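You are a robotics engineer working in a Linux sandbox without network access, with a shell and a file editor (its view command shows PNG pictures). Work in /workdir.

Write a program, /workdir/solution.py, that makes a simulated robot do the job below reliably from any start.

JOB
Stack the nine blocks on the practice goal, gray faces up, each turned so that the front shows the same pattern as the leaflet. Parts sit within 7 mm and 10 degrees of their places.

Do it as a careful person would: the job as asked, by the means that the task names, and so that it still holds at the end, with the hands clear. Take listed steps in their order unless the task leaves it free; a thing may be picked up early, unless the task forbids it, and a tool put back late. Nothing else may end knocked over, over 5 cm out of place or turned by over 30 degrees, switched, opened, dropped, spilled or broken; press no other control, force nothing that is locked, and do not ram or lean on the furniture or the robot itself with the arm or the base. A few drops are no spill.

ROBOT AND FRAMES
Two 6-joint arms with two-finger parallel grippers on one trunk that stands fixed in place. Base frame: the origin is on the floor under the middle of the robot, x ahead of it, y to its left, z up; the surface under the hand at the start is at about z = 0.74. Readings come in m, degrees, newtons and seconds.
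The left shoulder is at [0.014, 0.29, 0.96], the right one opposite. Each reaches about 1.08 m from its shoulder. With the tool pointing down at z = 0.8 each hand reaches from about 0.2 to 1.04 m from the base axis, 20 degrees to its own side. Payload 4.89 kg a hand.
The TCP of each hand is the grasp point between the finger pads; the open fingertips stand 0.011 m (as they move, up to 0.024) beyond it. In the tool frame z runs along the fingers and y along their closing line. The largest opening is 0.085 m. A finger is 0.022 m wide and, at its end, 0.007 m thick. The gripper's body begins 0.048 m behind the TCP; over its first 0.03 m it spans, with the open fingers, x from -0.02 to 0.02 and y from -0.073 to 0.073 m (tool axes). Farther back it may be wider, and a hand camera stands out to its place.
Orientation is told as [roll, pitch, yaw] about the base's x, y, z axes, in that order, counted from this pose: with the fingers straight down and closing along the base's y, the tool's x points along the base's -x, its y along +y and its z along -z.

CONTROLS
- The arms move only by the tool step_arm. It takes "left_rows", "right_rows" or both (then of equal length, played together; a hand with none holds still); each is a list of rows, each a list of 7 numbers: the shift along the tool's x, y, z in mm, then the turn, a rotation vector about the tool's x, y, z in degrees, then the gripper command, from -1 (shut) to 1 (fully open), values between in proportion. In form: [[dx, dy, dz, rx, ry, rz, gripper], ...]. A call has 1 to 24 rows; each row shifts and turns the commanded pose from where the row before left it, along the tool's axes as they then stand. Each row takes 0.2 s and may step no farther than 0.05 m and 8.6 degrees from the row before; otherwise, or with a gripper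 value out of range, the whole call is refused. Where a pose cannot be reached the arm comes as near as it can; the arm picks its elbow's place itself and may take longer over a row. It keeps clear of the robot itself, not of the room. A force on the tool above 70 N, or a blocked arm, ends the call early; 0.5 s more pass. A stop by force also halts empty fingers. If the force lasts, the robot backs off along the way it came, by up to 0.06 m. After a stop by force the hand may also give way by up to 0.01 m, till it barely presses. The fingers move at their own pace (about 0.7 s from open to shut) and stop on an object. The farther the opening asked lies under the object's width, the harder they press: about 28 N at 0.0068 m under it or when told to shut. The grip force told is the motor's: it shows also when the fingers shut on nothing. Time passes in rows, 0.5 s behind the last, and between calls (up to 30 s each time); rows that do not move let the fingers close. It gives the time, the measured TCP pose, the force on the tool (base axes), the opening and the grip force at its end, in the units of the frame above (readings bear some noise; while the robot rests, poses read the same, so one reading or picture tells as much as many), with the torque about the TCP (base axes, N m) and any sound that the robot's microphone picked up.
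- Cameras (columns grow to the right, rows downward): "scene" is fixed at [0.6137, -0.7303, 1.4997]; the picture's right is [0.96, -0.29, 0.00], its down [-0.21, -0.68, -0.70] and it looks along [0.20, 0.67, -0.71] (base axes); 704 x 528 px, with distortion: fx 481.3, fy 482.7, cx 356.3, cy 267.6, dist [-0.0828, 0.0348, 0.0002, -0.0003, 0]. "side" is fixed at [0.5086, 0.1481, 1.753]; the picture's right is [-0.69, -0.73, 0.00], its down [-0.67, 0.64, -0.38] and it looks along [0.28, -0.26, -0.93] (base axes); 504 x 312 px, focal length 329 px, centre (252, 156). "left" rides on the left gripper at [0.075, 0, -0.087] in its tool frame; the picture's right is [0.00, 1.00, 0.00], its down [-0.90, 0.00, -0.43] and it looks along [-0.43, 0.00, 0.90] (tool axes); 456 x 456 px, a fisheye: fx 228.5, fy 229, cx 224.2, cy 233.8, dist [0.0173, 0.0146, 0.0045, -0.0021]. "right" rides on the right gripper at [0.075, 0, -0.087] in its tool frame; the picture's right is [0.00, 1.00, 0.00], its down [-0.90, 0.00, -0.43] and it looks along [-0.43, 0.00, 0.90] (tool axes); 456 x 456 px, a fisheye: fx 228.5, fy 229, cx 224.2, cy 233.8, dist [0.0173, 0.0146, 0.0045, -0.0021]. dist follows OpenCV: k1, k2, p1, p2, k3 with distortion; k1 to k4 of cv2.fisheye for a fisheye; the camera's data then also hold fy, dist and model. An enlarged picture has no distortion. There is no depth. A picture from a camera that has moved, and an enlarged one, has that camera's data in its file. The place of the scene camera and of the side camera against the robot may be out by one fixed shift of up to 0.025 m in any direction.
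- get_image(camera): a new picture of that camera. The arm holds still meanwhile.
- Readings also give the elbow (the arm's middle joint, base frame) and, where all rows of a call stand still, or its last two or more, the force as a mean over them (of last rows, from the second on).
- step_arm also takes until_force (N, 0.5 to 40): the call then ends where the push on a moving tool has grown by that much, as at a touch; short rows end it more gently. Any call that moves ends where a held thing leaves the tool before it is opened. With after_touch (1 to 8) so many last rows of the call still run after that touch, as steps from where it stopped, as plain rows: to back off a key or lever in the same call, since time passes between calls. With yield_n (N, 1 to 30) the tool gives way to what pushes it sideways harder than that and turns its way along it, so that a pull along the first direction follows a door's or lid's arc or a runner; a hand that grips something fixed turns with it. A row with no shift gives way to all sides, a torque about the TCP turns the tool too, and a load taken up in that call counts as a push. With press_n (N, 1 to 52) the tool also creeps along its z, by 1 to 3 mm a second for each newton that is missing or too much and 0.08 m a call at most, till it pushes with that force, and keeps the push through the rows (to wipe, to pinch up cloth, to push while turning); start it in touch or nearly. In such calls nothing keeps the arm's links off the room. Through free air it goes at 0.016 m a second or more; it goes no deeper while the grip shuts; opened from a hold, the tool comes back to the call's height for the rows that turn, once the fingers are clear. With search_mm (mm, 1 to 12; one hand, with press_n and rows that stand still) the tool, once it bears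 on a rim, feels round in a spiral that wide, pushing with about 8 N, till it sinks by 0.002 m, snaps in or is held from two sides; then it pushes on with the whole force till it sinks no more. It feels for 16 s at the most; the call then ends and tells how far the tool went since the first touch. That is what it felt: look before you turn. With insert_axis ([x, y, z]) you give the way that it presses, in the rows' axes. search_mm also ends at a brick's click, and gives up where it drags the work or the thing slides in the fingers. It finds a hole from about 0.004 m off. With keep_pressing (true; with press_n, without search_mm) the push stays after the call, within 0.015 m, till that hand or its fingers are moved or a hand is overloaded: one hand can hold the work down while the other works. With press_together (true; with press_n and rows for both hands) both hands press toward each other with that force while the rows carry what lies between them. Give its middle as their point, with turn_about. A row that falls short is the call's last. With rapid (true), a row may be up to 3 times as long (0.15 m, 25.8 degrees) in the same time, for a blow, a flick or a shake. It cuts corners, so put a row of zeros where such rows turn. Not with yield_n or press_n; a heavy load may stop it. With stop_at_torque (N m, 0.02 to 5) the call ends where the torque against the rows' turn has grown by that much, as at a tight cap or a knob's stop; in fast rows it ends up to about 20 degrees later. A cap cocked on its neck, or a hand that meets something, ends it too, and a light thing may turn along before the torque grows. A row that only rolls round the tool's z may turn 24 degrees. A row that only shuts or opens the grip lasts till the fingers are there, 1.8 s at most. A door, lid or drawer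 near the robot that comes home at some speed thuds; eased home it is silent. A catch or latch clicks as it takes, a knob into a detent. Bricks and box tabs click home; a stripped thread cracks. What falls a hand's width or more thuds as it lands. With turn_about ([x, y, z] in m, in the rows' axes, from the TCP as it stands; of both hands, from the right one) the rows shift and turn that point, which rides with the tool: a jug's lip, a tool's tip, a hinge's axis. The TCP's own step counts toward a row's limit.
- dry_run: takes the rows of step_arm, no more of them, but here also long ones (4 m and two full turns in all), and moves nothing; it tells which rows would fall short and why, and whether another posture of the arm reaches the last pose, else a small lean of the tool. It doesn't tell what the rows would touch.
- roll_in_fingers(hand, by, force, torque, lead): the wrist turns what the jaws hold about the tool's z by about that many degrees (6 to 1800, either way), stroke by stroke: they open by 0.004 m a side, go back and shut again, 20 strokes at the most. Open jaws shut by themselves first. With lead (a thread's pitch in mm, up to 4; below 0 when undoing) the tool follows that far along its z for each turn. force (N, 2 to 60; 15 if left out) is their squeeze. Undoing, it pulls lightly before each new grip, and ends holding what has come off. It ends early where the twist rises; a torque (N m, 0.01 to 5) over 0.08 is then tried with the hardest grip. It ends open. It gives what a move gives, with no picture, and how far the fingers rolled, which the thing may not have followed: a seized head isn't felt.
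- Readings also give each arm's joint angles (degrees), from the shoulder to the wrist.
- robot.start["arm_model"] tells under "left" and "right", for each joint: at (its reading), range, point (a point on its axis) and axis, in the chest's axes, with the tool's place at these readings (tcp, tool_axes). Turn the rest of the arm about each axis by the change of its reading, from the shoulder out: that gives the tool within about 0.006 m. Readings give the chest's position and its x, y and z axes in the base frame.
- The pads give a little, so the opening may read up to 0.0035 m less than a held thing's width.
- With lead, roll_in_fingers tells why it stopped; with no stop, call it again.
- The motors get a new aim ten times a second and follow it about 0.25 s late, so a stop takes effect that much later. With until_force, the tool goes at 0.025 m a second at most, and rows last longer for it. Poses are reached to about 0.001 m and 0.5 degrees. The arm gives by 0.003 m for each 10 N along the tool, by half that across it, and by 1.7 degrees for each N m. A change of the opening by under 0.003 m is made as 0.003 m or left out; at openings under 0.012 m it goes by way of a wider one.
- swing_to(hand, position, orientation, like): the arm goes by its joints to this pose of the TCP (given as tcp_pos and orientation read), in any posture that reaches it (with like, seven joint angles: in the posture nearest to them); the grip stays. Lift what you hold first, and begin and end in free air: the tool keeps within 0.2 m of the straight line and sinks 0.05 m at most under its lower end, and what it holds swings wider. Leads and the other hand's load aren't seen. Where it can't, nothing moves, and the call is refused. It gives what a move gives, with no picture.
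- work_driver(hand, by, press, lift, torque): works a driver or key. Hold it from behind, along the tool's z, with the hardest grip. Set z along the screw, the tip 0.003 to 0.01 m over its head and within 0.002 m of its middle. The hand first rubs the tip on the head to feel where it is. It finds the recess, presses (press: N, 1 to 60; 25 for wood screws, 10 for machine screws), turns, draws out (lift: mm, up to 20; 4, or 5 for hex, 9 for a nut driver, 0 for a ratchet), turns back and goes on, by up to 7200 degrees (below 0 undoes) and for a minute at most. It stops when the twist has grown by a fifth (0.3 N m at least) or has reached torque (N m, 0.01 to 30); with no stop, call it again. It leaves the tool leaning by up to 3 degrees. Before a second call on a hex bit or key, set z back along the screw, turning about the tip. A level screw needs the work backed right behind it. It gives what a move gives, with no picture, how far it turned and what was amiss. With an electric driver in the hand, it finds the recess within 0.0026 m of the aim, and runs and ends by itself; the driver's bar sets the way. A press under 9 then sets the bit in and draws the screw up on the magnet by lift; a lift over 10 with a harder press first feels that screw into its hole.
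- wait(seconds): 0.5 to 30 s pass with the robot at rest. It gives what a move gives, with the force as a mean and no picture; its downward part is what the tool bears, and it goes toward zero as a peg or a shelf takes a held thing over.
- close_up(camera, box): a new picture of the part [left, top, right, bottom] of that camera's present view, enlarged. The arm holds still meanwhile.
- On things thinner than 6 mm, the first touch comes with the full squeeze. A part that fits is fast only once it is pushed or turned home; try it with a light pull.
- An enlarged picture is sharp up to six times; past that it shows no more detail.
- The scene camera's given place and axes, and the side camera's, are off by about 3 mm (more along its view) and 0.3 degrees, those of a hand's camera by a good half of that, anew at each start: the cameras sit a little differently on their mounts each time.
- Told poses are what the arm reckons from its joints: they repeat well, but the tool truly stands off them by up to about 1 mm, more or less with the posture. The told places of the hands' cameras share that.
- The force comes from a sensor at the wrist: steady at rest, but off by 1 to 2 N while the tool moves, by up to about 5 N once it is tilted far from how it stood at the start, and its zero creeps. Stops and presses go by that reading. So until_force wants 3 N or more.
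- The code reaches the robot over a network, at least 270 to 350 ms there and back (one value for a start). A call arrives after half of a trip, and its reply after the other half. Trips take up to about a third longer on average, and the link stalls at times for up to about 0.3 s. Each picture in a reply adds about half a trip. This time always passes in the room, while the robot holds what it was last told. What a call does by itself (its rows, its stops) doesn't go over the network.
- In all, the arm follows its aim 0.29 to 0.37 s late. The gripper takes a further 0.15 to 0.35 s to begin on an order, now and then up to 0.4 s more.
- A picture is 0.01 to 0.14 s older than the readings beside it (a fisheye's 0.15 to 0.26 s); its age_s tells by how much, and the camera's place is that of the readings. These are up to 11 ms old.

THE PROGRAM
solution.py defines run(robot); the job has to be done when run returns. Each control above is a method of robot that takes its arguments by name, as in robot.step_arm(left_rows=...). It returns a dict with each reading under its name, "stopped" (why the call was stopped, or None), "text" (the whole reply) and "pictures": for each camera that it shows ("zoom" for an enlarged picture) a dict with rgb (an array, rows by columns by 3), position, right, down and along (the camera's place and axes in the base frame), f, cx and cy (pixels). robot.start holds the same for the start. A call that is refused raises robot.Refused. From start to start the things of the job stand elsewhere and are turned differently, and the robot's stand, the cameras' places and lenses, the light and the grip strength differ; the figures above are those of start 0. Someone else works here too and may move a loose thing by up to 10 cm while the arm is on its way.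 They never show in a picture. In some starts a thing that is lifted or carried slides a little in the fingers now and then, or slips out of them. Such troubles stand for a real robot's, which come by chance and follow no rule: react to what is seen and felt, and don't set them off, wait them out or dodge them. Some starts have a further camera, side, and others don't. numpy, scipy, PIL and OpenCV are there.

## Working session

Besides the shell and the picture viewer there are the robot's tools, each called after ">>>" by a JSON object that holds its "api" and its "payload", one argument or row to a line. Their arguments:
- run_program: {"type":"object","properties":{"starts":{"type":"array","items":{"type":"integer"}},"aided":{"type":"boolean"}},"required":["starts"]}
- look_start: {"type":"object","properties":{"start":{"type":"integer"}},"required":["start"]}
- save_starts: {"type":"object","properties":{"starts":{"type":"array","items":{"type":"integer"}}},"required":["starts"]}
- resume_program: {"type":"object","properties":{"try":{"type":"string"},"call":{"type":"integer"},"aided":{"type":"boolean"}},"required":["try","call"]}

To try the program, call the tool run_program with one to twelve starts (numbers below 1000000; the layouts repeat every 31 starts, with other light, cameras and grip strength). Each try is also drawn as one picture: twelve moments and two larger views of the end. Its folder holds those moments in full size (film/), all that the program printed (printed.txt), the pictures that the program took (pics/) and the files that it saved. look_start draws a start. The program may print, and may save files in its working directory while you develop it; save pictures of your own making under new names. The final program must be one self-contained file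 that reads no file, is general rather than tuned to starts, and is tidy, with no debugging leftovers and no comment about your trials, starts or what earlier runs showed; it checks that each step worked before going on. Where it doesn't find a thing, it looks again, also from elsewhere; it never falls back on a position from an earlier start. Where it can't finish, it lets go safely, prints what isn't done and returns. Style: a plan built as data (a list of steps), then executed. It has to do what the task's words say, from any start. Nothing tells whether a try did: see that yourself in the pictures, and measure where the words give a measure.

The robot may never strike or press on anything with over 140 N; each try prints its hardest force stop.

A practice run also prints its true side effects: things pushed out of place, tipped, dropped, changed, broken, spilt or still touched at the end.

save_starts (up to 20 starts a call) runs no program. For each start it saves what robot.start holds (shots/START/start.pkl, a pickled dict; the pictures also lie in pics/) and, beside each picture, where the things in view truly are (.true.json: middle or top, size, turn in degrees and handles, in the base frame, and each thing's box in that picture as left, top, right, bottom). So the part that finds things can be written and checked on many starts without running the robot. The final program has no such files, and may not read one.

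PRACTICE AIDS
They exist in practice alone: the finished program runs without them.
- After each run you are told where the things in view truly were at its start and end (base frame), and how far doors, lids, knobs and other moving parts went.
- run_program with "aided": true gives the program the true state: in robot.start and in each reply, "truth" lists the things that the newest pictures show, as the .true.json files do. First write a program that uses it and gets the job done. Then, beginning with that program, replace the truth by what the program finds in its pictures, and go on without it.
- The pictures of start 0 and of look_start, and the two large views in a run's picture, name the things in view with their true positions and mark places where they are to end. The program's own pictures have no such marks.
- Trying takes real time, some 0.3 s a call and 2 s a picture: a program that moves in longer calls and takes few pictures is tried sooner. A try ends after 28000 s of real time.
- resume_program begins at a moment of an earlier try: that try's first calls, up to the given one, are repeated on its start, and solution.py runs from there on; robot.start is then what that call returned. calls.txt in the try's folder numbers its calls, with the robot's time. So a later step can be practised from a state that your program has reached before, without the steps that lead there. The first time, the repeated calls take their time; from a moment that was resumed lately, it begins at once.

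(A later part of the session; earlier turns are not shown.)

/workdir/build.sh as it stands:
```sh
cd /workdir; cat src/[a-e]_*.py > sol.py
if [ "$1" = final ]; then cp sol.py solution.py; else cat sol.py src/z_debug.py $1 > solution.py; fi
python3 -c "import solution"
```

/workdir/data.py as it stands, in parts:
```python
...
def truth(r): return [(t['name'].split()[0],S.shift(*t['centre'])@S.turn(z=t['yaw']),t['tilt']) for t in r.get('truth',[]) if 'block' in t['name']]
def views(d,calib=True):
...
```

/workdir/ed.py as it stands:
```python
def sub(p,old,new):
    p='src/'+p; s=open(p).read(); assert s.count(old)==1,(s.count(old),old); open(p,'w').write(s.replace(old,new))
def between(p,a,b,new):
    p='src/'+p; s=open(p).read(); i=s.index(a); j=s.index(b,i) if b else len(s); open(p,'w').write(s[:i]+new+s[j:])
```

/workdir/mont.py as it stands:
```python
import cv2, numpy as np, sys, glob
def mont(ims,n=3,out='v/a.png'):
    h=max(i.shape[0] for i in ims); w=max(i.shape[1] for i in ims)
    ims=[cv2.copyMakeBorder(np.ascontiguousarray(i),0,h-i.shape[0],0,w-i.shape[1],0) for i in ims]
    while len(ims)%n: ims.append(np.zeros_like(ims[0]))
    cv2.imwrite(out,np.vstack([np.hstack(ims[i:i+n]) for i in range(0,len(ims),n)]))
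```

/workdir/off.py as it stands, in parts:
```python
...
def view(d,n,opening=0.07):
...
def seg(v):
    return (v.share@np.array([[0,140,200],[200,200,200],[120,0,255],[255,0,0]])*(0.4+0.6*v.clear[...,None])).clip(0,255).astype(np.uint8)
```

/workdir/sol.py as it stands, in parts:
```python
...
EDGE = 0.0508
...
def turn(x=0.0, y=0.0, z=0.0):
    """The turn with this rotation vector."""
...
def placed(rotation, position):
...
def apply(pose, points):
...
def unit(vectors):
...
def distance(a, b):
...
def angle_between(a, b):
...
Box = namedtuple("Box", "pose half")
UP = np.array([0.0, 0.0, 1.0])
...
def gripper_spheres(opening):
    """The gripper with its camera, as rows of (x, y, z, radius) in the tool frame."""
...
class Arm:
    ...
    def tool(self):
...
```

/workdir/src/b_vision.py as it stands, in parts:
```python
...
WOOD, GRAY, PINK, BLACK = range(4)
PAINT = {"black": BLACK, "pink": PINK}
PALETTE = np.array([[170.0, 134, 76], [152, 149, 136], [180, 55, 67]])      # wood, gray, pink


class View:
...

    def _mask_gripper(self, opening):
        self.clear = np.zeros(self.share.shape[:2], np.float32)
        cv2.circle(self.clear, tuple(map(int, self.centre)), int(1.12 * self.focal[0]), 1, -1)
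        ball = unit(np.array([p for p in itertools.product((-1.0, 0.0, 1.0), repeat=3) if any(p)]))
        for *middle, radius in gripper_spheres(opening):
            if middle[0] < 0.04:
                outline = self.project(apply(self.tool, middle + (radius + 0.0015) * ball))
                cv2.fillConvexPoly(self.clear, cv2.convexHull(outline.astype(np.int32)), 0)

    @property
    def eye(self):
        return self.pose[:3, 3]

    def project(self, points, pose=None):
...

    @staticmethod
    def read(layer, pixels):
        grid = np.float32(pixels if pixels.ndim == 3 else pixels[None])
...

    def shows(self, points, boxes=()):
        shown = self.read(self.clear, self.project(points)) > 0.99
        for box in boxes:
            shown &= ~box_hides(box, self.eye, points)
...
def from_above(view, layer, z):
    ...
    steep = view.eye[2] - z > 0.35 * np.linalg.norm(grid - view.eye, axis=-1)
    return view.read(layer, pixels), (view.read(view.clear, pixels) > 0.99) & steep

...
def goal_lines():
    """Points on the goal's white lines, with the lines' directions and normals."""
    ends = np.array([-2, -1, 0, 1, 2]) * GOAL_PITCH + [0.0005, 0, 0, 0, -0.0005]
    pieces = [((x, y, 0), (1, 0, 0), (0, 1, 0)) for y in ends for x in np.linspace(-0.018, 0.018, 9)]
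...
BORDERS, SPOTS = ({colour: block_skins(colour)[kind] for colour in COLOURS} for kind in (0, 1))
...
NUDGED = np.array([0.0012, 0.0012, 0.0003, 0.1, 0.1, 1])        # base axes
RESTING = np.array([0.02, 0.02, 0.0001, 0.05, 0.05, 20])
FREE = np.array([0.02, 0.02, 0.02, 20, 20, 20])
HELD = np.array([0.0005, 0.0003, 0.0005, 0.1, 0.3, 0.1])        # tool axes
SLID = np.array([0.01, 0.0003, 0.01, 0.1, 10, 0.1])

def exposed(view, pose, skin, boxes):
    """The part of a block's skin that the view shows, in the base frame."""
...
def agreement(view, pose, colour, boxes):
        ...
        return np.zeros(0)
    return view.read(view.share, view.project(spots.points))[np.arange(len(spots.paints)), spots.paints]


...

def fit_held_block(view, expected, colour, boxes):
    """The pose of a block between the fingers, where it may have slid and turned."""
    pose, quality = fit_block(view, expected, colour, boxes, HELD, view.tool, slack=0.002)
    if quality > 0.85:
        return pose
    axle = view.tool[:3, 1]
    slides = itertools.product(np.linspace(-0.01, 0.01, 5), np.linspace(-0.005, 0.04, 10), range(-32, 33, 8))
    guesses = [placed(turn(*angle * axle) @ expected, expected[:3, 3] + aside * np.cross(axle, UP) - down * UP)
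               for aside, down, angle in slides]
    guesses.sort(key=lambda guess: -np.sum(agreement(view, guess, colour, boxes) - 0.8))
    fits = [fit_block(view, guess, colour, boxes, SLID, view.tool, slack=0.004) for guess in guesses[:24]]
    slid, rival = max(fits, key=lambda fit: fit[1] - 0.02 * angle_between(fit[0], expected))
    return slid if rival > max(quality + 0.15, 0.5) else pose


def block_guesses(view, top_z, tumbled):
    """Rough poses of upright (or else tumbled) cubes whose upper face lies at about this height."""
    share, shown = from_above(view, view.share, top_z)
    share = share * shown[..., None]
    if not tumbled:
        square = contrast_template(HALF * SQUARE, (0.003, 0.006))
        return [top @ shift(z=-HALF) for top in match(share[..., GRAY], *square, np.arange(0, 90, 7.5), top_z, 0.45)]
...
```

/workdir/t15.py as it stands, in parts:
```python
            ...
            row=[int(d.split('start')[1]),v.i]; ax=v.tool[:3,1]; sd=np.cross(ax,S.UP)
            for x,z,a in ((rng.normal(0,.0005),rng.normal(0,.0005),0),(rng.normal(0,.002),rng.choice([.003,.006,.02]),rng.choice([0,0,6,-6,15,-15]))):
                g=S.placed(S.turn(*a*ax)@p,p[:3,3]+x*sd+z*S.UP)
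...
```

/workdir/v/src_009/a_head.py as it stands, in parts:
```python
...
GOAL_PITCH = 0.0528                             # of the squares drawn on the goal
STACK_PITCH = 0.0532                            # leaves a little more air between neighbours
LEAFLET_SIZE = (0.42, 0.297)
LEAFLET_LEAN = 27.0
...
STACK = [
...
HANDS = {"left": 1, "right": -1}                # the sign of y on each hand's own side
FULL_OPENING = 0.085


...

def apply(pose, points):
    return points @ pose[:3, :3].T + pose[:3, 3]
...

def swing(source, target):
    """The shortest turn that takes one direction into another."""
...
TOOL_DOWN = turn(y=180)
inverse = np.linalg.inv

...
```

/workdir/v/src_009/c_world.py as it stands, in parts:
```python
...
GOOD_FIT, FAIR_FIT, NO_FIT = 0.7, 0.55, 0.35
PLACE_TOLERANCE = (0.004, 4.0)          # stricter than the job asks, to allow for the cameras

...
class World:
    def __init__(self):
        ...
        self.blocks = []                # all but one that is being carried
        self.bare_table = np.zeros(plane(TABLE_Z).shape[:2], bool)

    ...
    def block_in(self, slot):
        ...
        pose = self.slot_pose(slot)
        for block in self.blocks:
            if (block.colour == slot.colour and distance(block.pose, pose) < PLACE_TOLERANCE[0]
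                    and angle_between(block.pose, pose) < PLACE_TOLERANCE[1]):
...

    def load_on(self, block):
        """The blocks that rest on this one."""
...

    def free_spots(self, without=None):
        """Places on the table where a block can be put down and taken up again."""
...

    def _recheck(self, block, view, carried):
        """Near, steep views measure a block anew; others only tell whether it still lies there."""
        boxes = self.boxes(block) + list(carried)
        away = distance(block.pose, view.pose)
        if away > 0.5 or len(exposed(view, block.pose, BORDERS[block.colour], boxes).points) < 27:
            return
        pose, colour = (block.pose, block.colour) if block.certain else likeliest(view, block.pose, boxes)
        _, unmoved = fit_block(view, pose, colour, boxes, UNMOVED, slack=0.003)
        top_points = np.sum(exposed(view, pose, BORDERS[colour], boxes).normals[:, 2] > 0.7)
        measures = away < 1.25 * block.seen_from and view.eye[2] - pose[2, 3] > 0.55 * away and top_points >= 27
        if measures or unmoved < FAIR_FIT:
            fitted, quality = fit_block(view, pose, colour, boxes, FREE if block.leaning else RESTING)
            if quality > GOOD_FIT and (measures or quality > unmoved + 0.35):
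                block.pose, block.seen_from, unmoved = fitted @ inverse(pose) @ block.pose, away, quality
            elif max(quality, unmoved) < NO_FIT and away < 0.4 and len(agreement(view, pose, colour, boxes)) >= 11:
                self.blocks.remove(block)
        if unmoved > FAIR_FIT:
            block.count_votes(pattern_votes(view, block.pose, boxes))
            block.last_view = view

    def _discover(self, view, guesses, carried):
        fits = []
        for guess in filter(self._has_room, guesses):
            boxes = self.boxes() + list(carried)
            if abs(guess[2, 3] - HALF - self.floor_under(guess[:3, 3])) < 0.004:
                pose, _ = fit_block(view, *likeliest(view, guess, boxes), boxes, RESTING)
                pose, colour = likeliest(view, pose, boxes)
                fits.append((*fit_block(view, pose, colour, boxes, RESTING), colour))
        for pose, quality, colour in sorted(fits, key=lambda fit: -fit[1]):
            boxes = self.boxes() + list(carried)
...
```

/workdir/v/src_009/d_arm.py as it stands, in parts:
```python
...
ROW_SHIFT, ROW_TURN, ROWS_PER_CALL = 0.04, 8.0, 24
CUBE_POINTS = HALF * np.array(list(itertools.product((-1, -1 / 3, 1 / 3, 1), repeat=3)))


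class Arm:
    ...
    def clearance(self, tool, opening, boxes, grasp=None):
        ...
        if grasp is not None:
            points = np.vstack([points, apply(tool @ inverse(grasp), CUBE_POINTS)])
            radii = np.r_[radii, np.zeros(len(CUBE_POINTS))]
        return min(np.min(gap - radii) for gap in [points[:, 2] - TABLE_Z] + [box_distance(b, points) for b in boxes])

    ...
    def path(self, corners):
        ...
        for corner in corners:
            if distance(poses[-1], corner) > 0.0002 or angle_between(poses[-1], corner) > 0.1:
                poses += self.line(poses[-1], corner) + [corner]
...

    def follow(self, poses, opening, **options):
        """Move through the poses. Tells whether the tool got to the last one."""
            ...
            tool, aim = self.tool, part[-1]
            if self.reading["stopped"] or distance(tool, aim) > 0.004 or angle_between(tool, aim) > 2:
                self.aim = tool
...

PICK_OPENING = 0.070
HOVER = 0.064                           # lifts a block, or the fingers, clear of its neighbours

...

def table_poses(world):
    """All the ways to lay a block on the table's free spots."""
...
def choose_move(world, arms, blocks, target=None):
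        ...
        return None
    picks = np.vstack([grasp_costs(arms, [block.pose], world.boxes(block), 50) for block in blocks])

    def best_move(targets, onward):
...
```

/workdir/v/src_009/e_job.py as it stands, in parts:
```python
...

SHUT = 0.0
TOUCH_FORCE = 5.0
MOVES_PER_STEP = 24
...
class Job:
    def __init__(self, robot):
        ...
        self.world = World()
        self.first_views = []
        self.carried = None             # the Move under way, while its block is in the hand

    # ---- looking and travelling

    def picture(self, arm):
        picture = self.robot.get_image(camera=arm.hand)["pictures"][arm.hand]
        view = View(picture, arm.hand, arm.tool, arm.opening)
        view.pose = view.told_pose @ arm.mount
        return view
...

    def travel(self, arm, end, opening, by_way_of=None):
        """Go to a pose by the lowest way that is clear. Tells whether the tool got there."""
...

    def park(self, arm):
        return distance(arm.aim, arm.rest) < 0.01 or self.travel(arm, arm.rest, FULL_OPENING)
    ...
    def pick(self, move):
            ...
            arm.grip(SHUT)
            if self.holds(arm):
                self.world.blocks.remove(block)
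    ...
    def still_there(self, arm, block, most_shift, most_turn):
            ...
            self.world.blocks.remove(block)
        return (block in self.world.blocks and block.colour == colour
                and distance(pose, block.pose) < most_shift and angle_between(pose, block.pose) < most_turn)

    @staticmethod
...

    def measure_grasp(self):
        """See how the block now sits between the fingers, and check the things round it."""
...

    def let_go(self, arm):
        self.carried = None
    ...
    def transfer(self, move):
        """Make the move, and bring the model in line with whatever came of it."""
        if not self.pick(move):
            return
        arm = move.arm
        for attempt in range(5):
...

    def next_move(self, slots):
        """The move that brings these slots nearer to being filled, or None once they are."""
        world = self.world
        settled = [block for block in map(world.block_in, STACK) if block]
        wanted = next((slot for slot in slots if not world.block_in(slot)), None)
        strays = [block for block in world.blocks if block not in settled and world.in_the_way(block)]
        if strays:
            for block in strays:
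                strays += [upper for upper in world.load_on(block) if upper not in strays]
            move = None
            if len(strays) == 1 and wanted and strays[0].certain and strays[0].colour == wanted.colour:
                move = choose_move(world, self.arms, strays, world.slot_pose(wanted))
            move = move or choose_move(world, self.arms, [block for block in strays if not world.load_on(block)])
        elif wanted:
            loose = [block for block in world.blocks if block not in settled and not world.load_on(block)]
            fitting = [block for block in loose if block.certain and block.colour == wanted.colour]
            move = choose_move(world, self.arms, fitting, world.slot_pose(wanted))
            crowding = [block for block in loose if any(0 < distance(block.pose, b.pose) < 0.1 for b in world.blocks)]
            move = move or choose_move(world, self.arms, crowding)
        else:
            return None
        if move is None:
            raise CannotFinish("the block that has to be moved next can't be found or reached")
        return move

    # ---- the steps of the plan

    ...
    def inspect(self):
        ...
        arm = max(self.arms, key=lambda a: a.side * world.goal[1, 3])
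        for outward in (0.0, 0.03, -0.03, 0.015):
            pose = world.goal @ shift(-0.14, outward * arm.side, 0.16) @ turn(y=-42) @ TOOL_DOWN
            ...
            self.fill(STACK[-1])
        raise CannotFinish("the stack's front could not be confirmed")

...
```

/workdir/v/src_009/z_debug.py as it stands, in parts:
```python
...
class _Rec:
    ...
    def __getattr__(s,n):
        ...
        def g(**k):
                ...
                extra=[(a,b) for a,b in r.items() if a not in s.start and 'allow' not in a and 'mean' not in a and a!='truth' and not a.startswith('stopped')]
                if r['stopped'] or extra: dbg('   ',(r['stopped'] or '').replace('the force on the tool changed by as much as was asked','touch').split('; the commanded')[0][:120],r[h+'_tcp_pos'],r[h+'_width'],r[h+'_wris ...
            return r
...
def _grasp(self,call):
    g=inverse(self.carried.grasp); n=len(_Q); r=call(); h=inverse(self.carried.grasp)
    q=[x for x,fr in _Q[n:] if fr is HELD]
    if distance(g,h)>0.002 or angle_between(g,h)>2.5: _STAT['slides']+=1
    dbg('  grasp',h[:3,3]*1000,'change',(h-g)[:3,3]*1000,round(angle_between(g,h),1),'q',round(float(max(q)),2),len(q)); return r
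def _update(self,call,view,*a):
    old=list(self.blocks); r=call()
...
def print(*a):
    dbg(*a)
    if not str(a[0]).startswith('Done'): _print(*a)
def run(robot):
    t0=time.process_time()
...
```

```bash
cd /workdir && cat > t11.py <<'E'
from data import *
from off import seg
import cv2,sys
from mont import mont
ims=[];sg=[]
for s,idx in eval(sys.argv[1]):
    for v in views(f'runs/009_start{s}'):
        if v.i not in idx: continue
        bi=np.argmin([S.distance(p,v.tool) for _,p,_ in v.truth]); c,p,t=v.truth[bi]
        boxes=[S.Box(q,np.full(3,S.HALF)) for k,(_,q,_) in enumerate(v.truth) if k!=bi]
        f=S.fit_held_block(v,p,c,boxes); k=1.45
        im=cv2.resize(np.clip(v.rgb[:,:,::-1]*1.5,0,255).astype(np.uint8),None,fx=k,fy=k,interpolation=cv2.INTER_CUBIC)
        for pose,col in ((p,(0,255,0)),(f,(255,255,0))):
            for x in v.project(S.exposed(v,pose,S.BORDERS[c],boxes).points): cv2.circle(im,tuple(((x+.5)*k).astype(int).tolist()),1,col,-1)
        cut=lambda im: im[::-1,::-1][int(70*k):int(260*k),int(135*k):int(325*k)]
        ims.append(np.vstack([cut(im),cut(cv2.resize(seg(v),None,fx=k,fy=k))]))
mont(ims,5)
E
python3 t11.py "((4,(57,138)),(5,(72,88)),(1,(109,)),(3,(64,144,158)),(2,(90,)),(11,(150,)))"
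```

```text
(no output)
```

View /workdir/v/a.png

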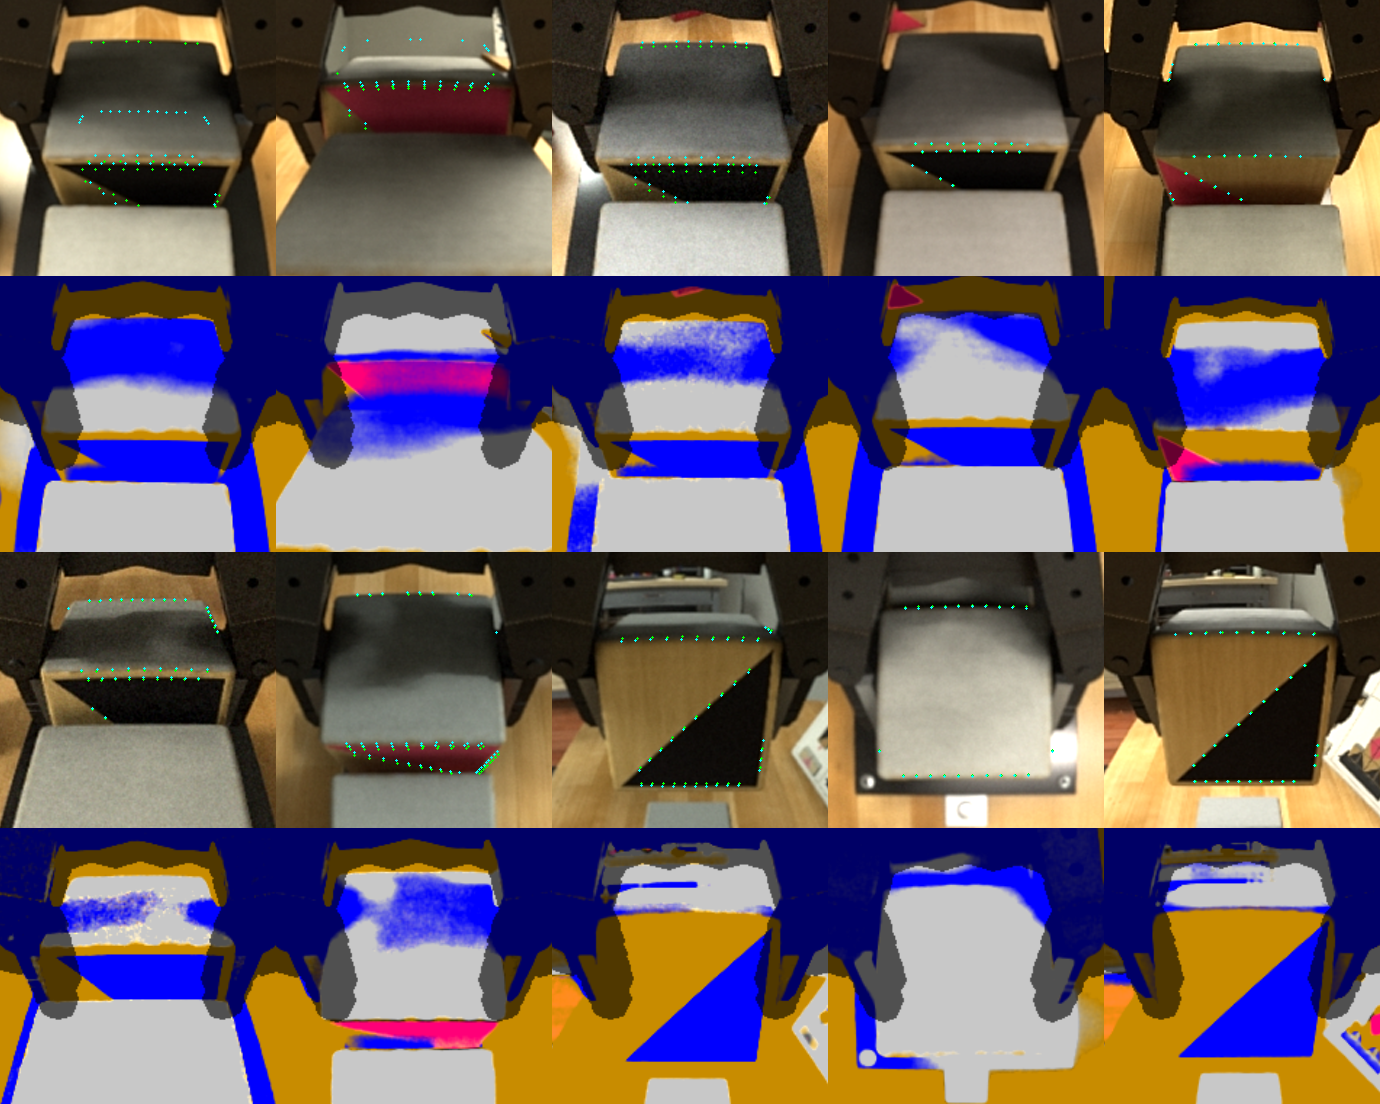

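```bash
cd /workdir && python3 - <<'E'
from ed import *
V='b_vision.py'
between(V,'    def _mask_gripper','    @property\n    def eye','''    def _mask_gripper(self, opening):
        """Work out how far each pixel sees before it meets the gripper."""
        self.free_range = np.zeros(self.share.shape[:2], np.float32)
        cv2.circle(self.free_range, tuple(map(int, self.centre)), int(1.12 * self.focal[0]), FAR, -1)
        ball = unit(np.array([p for p in itertools.product((-1.0, 0.0, 1.0), repeat=3) if any(p)]))
        parts = [apply(self.tool, middle + (radius + 0.0015) * ball)
                 for *middle, radius in gripper_spheres(opening) if middle[0] < 0.04]
        ranges = np.linalg.norm(parts - self.eye, axis=-1).min(axis=1)
        for index in np.argsort(-ranges):
            outline = cv2.convexHull(self.project(parts[index]).astype(np.int32))
            cv2.fillConvexPoly(self.free_range, outline, ranges[index])

''')
sub(V,'''        shown = self.read(self.clear, self.project(points)) > 0.99
''','''        shown = self.read(self.free_range, self.project(points)) > np.linalg.norm(points - self.eye, axis=-1)
''')
sub(V,"(view.read(view.clear, pixels) > 0.99) & steep","(view.read(view.free_range, pixels) > 0.99 * FAR) & steep")
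sub(V,'''[180, 55, 67]])      # wood, gray, pink
''','''[180, 55, 67]])      # wood, gray, pink
FAR = 2.0
''')
sub(V,'''    return view.read(view.share, view.project(spots.points))[np.arange(len(spots.paints)), spots.paints]
''','''    share = view.read(view.share, view.project(spots.points))
    shaded = (spots.paints == GRAY) & (distance(pose, view.tool) < EDGE)
    return share[np.arange(len(share)), spots.paints] + shaded * share[:, BLACK]
''')
E
sed -i 's/v.clear\[...,None\]/(v.free_range[...,None]>1)/' off.py; sh build.sh; python3 t11.py "((4,(57,138)),(5,(72,)),(3,(158,)),(2,(90,)))"
```

```text
(no output)
```

View /workdir/v/a.png

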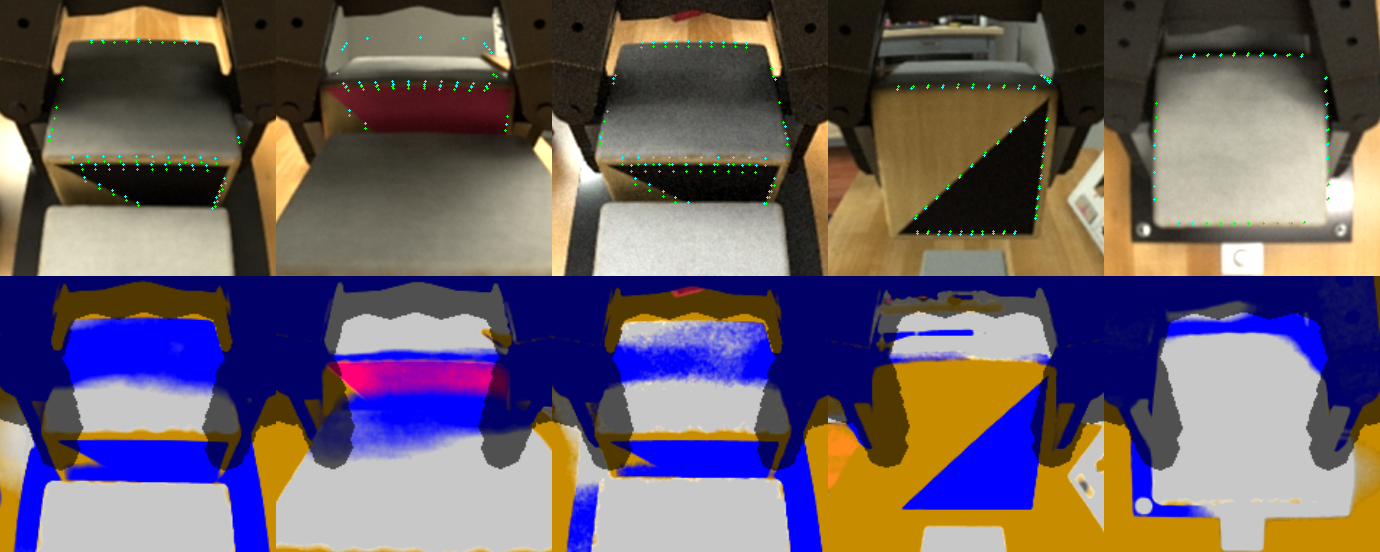

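```bash
cd /workdir && python3 - <<'E'
from ed import *
V='b_vision.py'
between(V,'def fit_held_block','def block_guesses','''def fit_held_block(view, expected, colour, boxes):
    """The pose of a block between the fingers, where it may have slid and turned."""
    pose, quality = fit_block(view, expected, colour, boxes, HELD, view.tool, slack=0.002)
    if quality > 0.85:
        return pose

    def merit(fit):
        """A block slides downward much more readily than it turns or goes aside."""
        x, y, z = fit[0][:3, 3] - expected[:3, 3]
        return fit[1] - 0.01 * angle_between(fit[0], expected) - 15 * (np.hypot(x, y) + max(z, 0))

    axle = view.tool[:3, 1]
    slides = itertools.product((0, -0.006, 0.006), np.linspace(0, 0.04, 11), (0, -8, 8, -16, 16, -24, 24))
    guesses = [placed(turn(*angle * axle) @ expected, expected[:3, 3] + aside * np.cross(axle, UP) - down * UP)
               for aside, down, angle in slides]
    guesses.sort(key=lambda guess: -merit((guess, np.sum(agreement(view, guess, colour, boxes) - 0.9) / 20)))
    slid = max((fit_block(view, guess, colour, boxes, SLID, view.tool, slack=0.004) for guess in guesses[:20]), key=merit)
    return slid[0] if merit(slid) > max(quality + 0.15, 0.4) else pose


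''')
sub(V,'SLID = np.array([0.01, 0.0003, 0.01, 0.1, 10, 0.1])','SLID = np.array([0.001, 0.0003, 0.001, 0.1, 1, 0.1])')
E
sh build.sh; sed -i 's/rng.normal(0,.002)/rng.normal(0,.001)/; s/\[0,0,6,-6,15,-15\]/[0,0,0,0,1,-2,6,-6,15,-15]/' t15.py; python3 t15.py
```

```text
173 122.05578231811523
[[0.29 0.79 1.2  1.36]
 [0.33 0.76 1.16 1.35]
 [0.17 0.37 0.48 0.54]]
[[0.59 1.95 2.97 5.6 ]
 [1.04 3.79 5.96 7.24]
 [0.64 2.41 5.55 9.05]]
[[  1.    58.    -0.16   0.    -0.35   0.14   0.05   6.     1.     0.75  -3.11   1.77]
 [  1.   141.    -0.58   0.     0.05  -1.     0.16   6.    -2.     3.76   2.17   9.05]
 [ 11.    73.     0.49   0.     1.14   0.82   0.2    6.    -2.    -0.38   5.4    2.16]
 [ 11.    87.    -0.64   0.     0.84  -0.75   0.09  20.    -6.    -0.5    3.75   5.23]
 [ 18.    58.     0.19   0.    -0.15   0.15   0.21   6.   -15.    -0.51   3.89   3.8 ]
 [ 18.    60.     0.51   0.     0.12   1.35   0.44   6.     0.    -2.02   5.42   0.18]
 [ 18.   158.     0.68   0.    -0.35   0.71   0.03  20.    -2.    -2.91   7.24   2.39]
 [ 18.   173.     0.8    0.    -0.02   0.53   0.04   6.     0.    -2.35   4.61   0.54]
 [ 18.   233.    -0.23   0.    -0.25   0.21   0.23  20.     1.    -2.63   3.8    2.6 ]
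 [ 18.   297.     0.38   0.     0.4   -0.1    0.42   6.    15.    -1.45   4.74   1.52]
 [  2.    90.     0.09   0.    -0.13  -0.31   0.06   3.     6.    -1.92  -0.42   5.08]
 [  2.   119.    -0.19   0.    -0.38  -0.57   0.2    3.    -6.     1.21   3.09   5.8 ]
 [  2.   121.    -0.75   0.    -0.33  -0.76   0.1    6.     0.    -1.39   5.22   0.33]
 [  2.   136.    -0.85   0.     0.46  -0.43   0.19   6.     0.    -0.85   5.74   0.2 ]
 [  2.   193.    -0.19   0.     0.26  -0.19   0.28   6.    -6.    -2.3    5.55   1.9 ]
 [  3.    48.    -0.31   0.     0.27  -0.35   0.4   20.     0.    -1.17   3.19   0.85]
 [  3.    79.     0.22   0.     0.21   0.22   0.06  20.    -2.    -0.91   3.38   1.49]
 [  3.    81.     1.06   0.    -0.19   1.35   0.16   6.    -2.    -1.49   5.6    2.05]
 [  3.   144.    -0.47   0.     1.    -0.83   0.12   3.     0.     3.69  -2.35   4.51]
 [  3.   158.     0.27   0.    -0.26  -0.58   0.03   3.    15.     1.23  -3.51   6.66]
 [  4.    40.    -0.17   0.     0.09   0.45   0.3   20.    -2.    -2.12   6.72   2.4 ]
 [  4.    57.    -0.13   0.     0.96   0.3    0.39   6.     0.    -3.02   6.46   0.18]
 [  4.    74.    -0.59   0.     0.3    0.33   0.42   3.    15.    -0.54  -1.79   4.1 ]
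 [  4.   123.    -0.35   0.    -0.19   0.47   0.53   6.     0.    -2.88   3.24   0.26]
 [  4.   138.     0.94   0.     0.93   0.88   0.02   6.     0.    -1.69   6.     0.  ]
 [  5.   137.     0.32   0.     1.18   0.96   0.36  20.     6.     0.26   3.97   1.12]
 [  5.   168.    -0.68   0.     0.93   0.01   0.03   3.    -6.     5.6   -4.54   6.33]
 [  8.    59.     0.3    0.     0.37   0.59   0.2   20.     0.    -1.8    5.9    1.78]
 [  8.    76.     0.08   0.     0.16   0.21   0.16   6.     0.    -2.58   5.5    0.94]]
```

```bash
cd /workdir && python3 - <<'E'
from ed import *
H,V,W,A,J='a_head.py','b_vision.py','c_world.py','d_arm.py','e_job.py'
sub(H,'STACK_PITCH = 0.0532                            # leaves a little more air between neighbours\n','')
sub(W,'STACK_PITCH','GOAL_PITCH')
sub(W,'PLACE_TOLERANCE = (0.004, 4.0)          #','PLACE_TOLERANCE = (0.0045, 6.0)         #')
between(W,'    def _recheck','    def _discover','''    def _recheck(self, block, view, carried):
        """Near, steep views measure a block anew; others only tell whether it has moved."""
        boxes = self.boxes(block) + list(carried)
        away = distance(block.pose, view.pose)
        skin = exposed(view, block.pose, BORDERS[block.colour], boxes)
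        if away > 0.5 or len(skin.points) < 27:
            return
        steep = view.eye[2] - block.pose[2, 3] > 0.55 * away and np.sum(skin.normals[:, 2] > 0.6) >= 27
        pose, colour = (block.pose, block.colour) if block.certain else likeliest(view, block.pose, boxes)
        fitted, quality = fit_block(view, pose, colour, boxes, NUDGED)
        if steep or quality < FAIR_FIT:
            wide = fit_block(view, pose, colour, boxes, FREE if block.leaning else RESTING)
            if wide[1] > quality + (-0.02 if steep else 0.3):
                fitted, quality = wide
        moved = not near(fitted, pose, 0.0045, 4.5)
        if quality > (GOOD_FIT if moved else FAIR_FIT):
            if moved or (steep and quality > GOOD_FIT and away < 1.25 * block.seen_from):
                block.pose, block.seen_from = fitted @ inverse(pose) @ block.pose, away
            block.count_votes(pattern_votes(view, block.pose, boxes))
            block.last_view = view
        elif quality < NO_FIT and away < 0.4 and len(agreement(view, pose, colour, boxes)) >= 11:
            if not self.load_on(block):
                self.blocks.remove(block)

''')
sub(H,'def swing(','''def near(a, b, most_shift, most_turn):
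    return distance(a, b) < most_shift and angle_between(a, b) < most_turn


def swing(''')
between(W,'        for block in self.blocks:\n            if (block.colour == slot','    def load_on','''        return next((block for block in self.blocks
                     if block.colour == slot.colour and near(block.pose, pose, *PLACE_TOLERANCE)), None)

''')
sub(W,'''        self.bare_table = np''','''        self.failed_picks = []          # tool poses at which a block could not be taken
        self.bare_table = np''')
# arm
sub(A,'''CUBE_POINTS = ''','''TRAVEL_GAP = 0.012
SAG = 0.04                              # a block may slide this far down in the fingers
CUBE_POINTS = ''')
sub(A,'''            points = np.vstack([points, apply(tool @ inverse(grasp), CUBE_POINTS)])
            radii = np.r_[radii, np.zeros(len(CUBE_POINTS))]
''','''            cube = apply(tool @ inverse(grasp), CUBE_POINTS)
            points, radii = np.vstack([points, cube, cube - SAG * UP]), np.r_[radii, np.zeros(2 * len(cube))]
''')
sub(A,'''    def follow(self''','''    def route(self, end, opening, boxes, grasp=None):
        """The corners of a way that rises as far as it must, goes over to the pose and down; or None."""
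        height = self.aim[2, 3] if grasp is not None else max(self.aim[2, 3], end[2, 3])
        track = [self.aim] + self.line(self.aim, at_height(end, self.aim[2, 3]), 0.02)
        corners = [at_height(self.aim, height)]
        for before, pose in zip(track[:1] + track, track):
            lower = height
            while self.clearance(self.within_reach(at_height(pose, height)), opening, boxes, grasp) < TRAVEL_GAP:
                height += 0.02
                if height > TABLE_Z + 0.45:
                    return None
            if height > lower:
                corners += [at_height(before, lower), at_height(before, height)]
            if self.spare_reach(at_height(pose, height)) < -0.004:
                corners.append(at_height(pose, height))
        return [self.within_reach(pose) for pose in corners + [at_height(end, height)]] + [end]

    def follow(self''')
sub(A,'if distance(poses[-1], corner) > 0.0002 or angle_between(poses[-1], corner) > 0.1:','if not near(poses[-1], corner, 0.0002, 0.1):')
sub(A,'if self.reading["stopped"] or distance(tool, aim) > 0.004 or angle_between(tool, aim) > 2:','if self.reading["stopped"] or not near(tool, aim, 0.004, 2):')
sub(H,'def apply(','''def at_height(pose, z):
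    return placed(pose, (*pose[:2, 3], z))


def apply(''')
sub(A,'''    picks = np.vstack([grasp_costs(arms, [block.pose], world.boxes(block), 50) for block in blocks])
''','''    picks = np.vstack([pick_costs(world, arms, block) for block in blocks])
''')
sub(A,'def table_poses','''def pick_costs(world, arms, block):
    """The cost of each arm and grasp on a block where it lies, higher for grasps that have failed."""
    failures = [sum(near(tool, failed, 0.015, 8) for failed in world.failed_picks) for tool in block.pose @ GRASPS]
    return grasp_costs(arms, [block.pose], world.boxes(block), 50) + 2 * np.tile(failures, len(arms))


def table_poses''')
between(J,'    def travel(','    def park','''    def travel(self, arm, end, opening):
        """Go to a pose by a way that is clear. Tells whether the tool got there."""
        if end[1, 3] * arm.side < 0.25:
            for other in self.arms:
                if other is not arm and not self.park(other):
                    return False
        grasp = self.carried.grasp if self.carried else None
        corners = arm.route(end, max(opening, arm.opening), self.world.boxes(), grasp)
        return corners is not None and arm.follow(arm.path(corners), opening)

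''')
sub(J,'''        return (block in self.world.blocks and block.colour == colour
                and distance(pose, block.pose) < most_shift and angle_between(pose, block.pose) < most_turn)
''','''        return block in self.world.blocks and block.colour == colour and near(pose, block.pose, most_shift, most_turn)
''')
between(J,'        fits = []\n        for x, z, angle','    def let_go','''        pose = fit_held_block(view, view.tool @ in_tool, block.colour, self.world.boxes())
        self.carried = self.carried._replace(grasp=inverse(pose) @ view.tool)
        self.world.update(view, len(STACK) - 1, [Box(pose, np.full(3, HALF + 0.002))])

    def set_down(self, target):
        """Carry the block to the target, lower it until it touches, and let go."""
        block, arm, grasp, _ = self.carried
        above = shift(z=HOVER) @ self.world.kept_apart(target, TRAVEL_GAP + 0.003) @ grasp
        if not arm.holds or not self.travel(arm, above, SHUT):
            return False
        for gap in (0.006, 0.001):
            if not arm.holds:
                return False
            self.measure_grasp()
            tool = self.world.kept_apart(target, gap) @ self.carried.grasp
            if not self.world.takes(target) or np.isinf(access_cost(arm, tool, self.world.boxes(), spare=-0.004)):
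                return False
            corners = [at_height(tool, arm.aim[2, 3]), shift(z=0.012) @ tool]
            if not arm.follow(arm.path(corners), SHUT, until_force=TOUCH_FORCE):
                return False
        lowering = arm.line(arm.aim, shift(z=-0.012) @ tool, 0.002)
        if arm.follow(lowering, SHUT, until_force=TOUCH_FORCE - 1) or not arm.holds:
            return False
        block.put(placed(target, (*(arm.tool @ inverse(self.carried.grasp))[:2, 3], target[2, 3])))
        self.world.blocks.append(block)
        self.let_go(arm)
        return True

''')
between(J,'    @staticmethod\n    def holds','    def measure_grasp','')
s=open('src/'+J).read().replace('self.holds(arm)','arm.holds'); open('src/'+J,'w').write(s)
sub(A,'''    @property
    def rest''','''    @property
    def holds(self):
        return abs(self.opening - EDGE) < 0.005 and "left the tool" not in (self.reading.get("stopped") or "")

    @property
    def rest''')
sub(W,'    def free_spots','''    def takes(self, pose):
        """Whether a block at this pose has room, and something to rest on."""
        return self._has_room(pose) and abs(pose[2, 3] - HALF - self.floor_under(pose[:3, 3])) < 0.004

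    def kept_apart(self, pose, gap):
        """A block's pose, shifted along the row to leave up to this gap to the blocks at its level."""
        beside = [block.box for block in self.blocks if abs(block.pose[2, 3] - pose[2, 3]) < HALF]

        def room(offset):
            cube = apply(pose, CUBE_POINTS) + offset * self.goal[:3, 1]
            return min([gap] + [box_distance(box, cube).min() for box in beside]) - 0.5 * abs(offset)

        return shift(*max(np.linspace(-0.016, 0.016, 129), key=room) * self.goal[:3, 1]) @ pose

    def free_spots''')
sub(W,'''        for guess in filter(self._has_room, guesses):
            boxes = self.boxes() + list(carried)
            if abs(guess[2, 3] - HALF - self.floor_under(guess[:3, 3])) < 0.004:
                pose, _ = fit_block(view, *likeliest(view, guess, boxes), boxes, RESTING)
                pose, colour = likeliest(view, pose, boxes)
                fits.append((*fit_block(view, pose, colour, boxes, RESTING), colour))
''','''        for guess in filter(self.takes, guesses):
            boxes = self.boxes() + list(carried)
            pose, _ = fit_block(view, *likeliest(view, guess, boxes), boxes, RESTING)
            pose, colour = likeliest(view, pose, boxes)
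            fits.append((*fit_block(view, pose, colour, boxes, RESTING), colour))
''')
sub(A,'CUBE_POINTS = HALF * np.array(list(itertools.product((-1, -1 / 3, 1 / 3, 1), repeat=3)))\n','')
sub(H,'inverse = np.linalg.inv','CUBE_POINTS = HALF * np.array(list(itertools.product((-1, -1 / 3, 1 / 3, 1), repeat=3)))\ninverse = np.linalg.inv')
sub(J,'''        if not self.pick(move):
            return
''','''        planned = move.block.pose @ move.grasp
        if not self.pick(move):
            self.world.failed_picks.append(planned)
            return
''')
E
sh build.sh
```

```text
(no output)
```

```bash
cd /workdir && python3 - <<'E'
from ed import *
H,V,W,A,J='a_head.py','b_vision.py','c_world.py','d_arm.py','e_job.py'
sub(A,'''        height = self.aim[2, 3] if grasp''','''        if self.clearance(end, min(opening, PICK_OPENING), boxes) < 0:
            return None
        height = self.aim[2, 3] if grasp''')
sub(A,'PICK_OPENING = 0.070\n','')
sub(H,'FULL_OPENING = 0.085\n','FULL_OPENING, PICK_OPENING, SHUT = 0.085, 0.070, 0.0\n')
sub(J,'SHUT = 0.0\n','')
between(J,'    def next_move','    # ---- the steps','''    def next_move(self, slots):
        """The move that brings these slots nearer to being filled, or None once they are."""
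        world = self.world
        settled = [block for block in map(world.block_in, STACK) if block]
        loose = [block for block in world.blocks if block not in settled]
        strays = [block for block in loose if world.in_the_way(block)]
        for block in strays:
            strays += [upper for upper in world.load_on(block) if upper not in strays]
        wanted = next((slot for slot in slots if not world.block_in(slot)), None)
        if not wanted and not strays:
            return None
        fitting = [block for block in strays or loose if wanted and block.certain and block.colour == wanted.colour]
        crowding = [block for block in loose if any(0 < distance(block.pose, b.pose) < 0.1 for b in strays or fitting)]
        options = [(fitting, world.slot_pose(wanted))] if fitting and len(strays) < 2 else []
        options += [(strays, None), (crowding, None)]
        if strays or (fitting and len(settled) > STACK.index(wanted)):
            options.append((settled[-1:], None))
        for blocks, target in options:
            if move := choose_move(world, self.arms, [block for block in blocks if not world.load_on(block)], target):
                return move
        raise CannotFinish("the block that has to be moved next can't be found or reached")

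''')
between(J,'        for outward in (0.0, 0.03','        raise CannotFinish("the stack\'s front','''        views = []
        for outward in (0.0, 0.03, -0.03, 0.015, -0.015):
            pose = world.goal @ shift(-0.14, outward * arm.side, 0.16) @ turn(y=-42) @ TOOL_DOWN
            if self.travel(arm, pose, FULL_OPENING):
                views.append(self.look(arm))
            self.fill(STACK[-1])
            if all(world.block_in(slot).last_view in views for slot in STACK):
                return
''')
E
cat > src/y_inject.py <<'E'

_g=_Rec.__getattr__; _RNG=[]
def _inject(s,n):
    g=_g(s,n)
    if n!='step_arm': return g
    def f(**k):
        if not _RNG: _RNG.append(np.random.default_rng(int(s.start['pictures']['left']['f']*10)))
        key=[a for a in k if a.endswith('_rows')][0]; rows=k[key]; job=_JOB[-1]; rng=_RNG[0]
        if job.carried and 'until_force' not in k and len(rows)>6 and _STAT['inject']<4:
            pose=job.carried.arm.aim; near_goal=[]
            for i,r in enumerate(rows):
                pose=pose@shift(*np.array(r[:3])/1000)@turn(*r[3:6])
                if box_distance(job.world.plate,np.r_[pose[:2,3],GOAL_Z])<0.06: near_goal.append(i)
            if near_goal and rng.random()<0.15+1.5*(job.carried.target[2,3]-GOAL_Z):
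                i=max(0,int(rng.choice(near_goal))-2); _STAT['inject']+=1
                g(**{key:rows[:i]+[r[:6]+[0.65] for r in rows[i:i+3]]})
                r=g(**{key:[[0,0,0,0,0,0,-1]]}); r['stopped']='injected: the held thing left the tool'
                dbg('   INJECTED at',r[key[:-5]+'_tcp_pos'])
                return r
        return g(**k)
    return f
_Rec.__getattr__=_inject
E
python3 - <<'E'
import os; os.chdir('/workdir')
from ed import *
sub('z_debug.py',"    q=[x for x,fr in _Q[n:] if fr is HELD]\n","    q=[x for x,fr in _Q[n:] if fr is HELD or fr is SLID]\n")
sub('z_debug.py',"_STAT['slides']+=1\n    dbg('  grasp',h[:3,3]*1000,'change',(h-g)[:3,3]*1000,round(angle_between(g,h),1),'q',round(float(max(q)),2),len(q)); return r","_STAT['slides']+=1\n    if distance(g,h)>0.002 or angle_between(g,h)>2.5 or q[0]<0.6: dbg('  grasp',h[:3,3]*1000,'change',(h-g)[:3,3]*1000,round(angle_between(g,h),1),'q',round(float(q[0]),2),round(float(max(q)),2))\n    return r")
sub('z_debug.py',"if r['stopped'] or extra: dbg(","if (r['stopped'] and k.get('until_force')!=TOUCH_FORCE-1) or extra: dbg(")
sub('z_debug.py',"    dbg(*a)\n    if not str(a[0]).startswith('Done'): _print(*a)","    if not str(a[0]).startswith('Done'): _print(*a); dbg(*a)")
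E
sh build.sh src/y_inject.py
```

```text
(no output)
```

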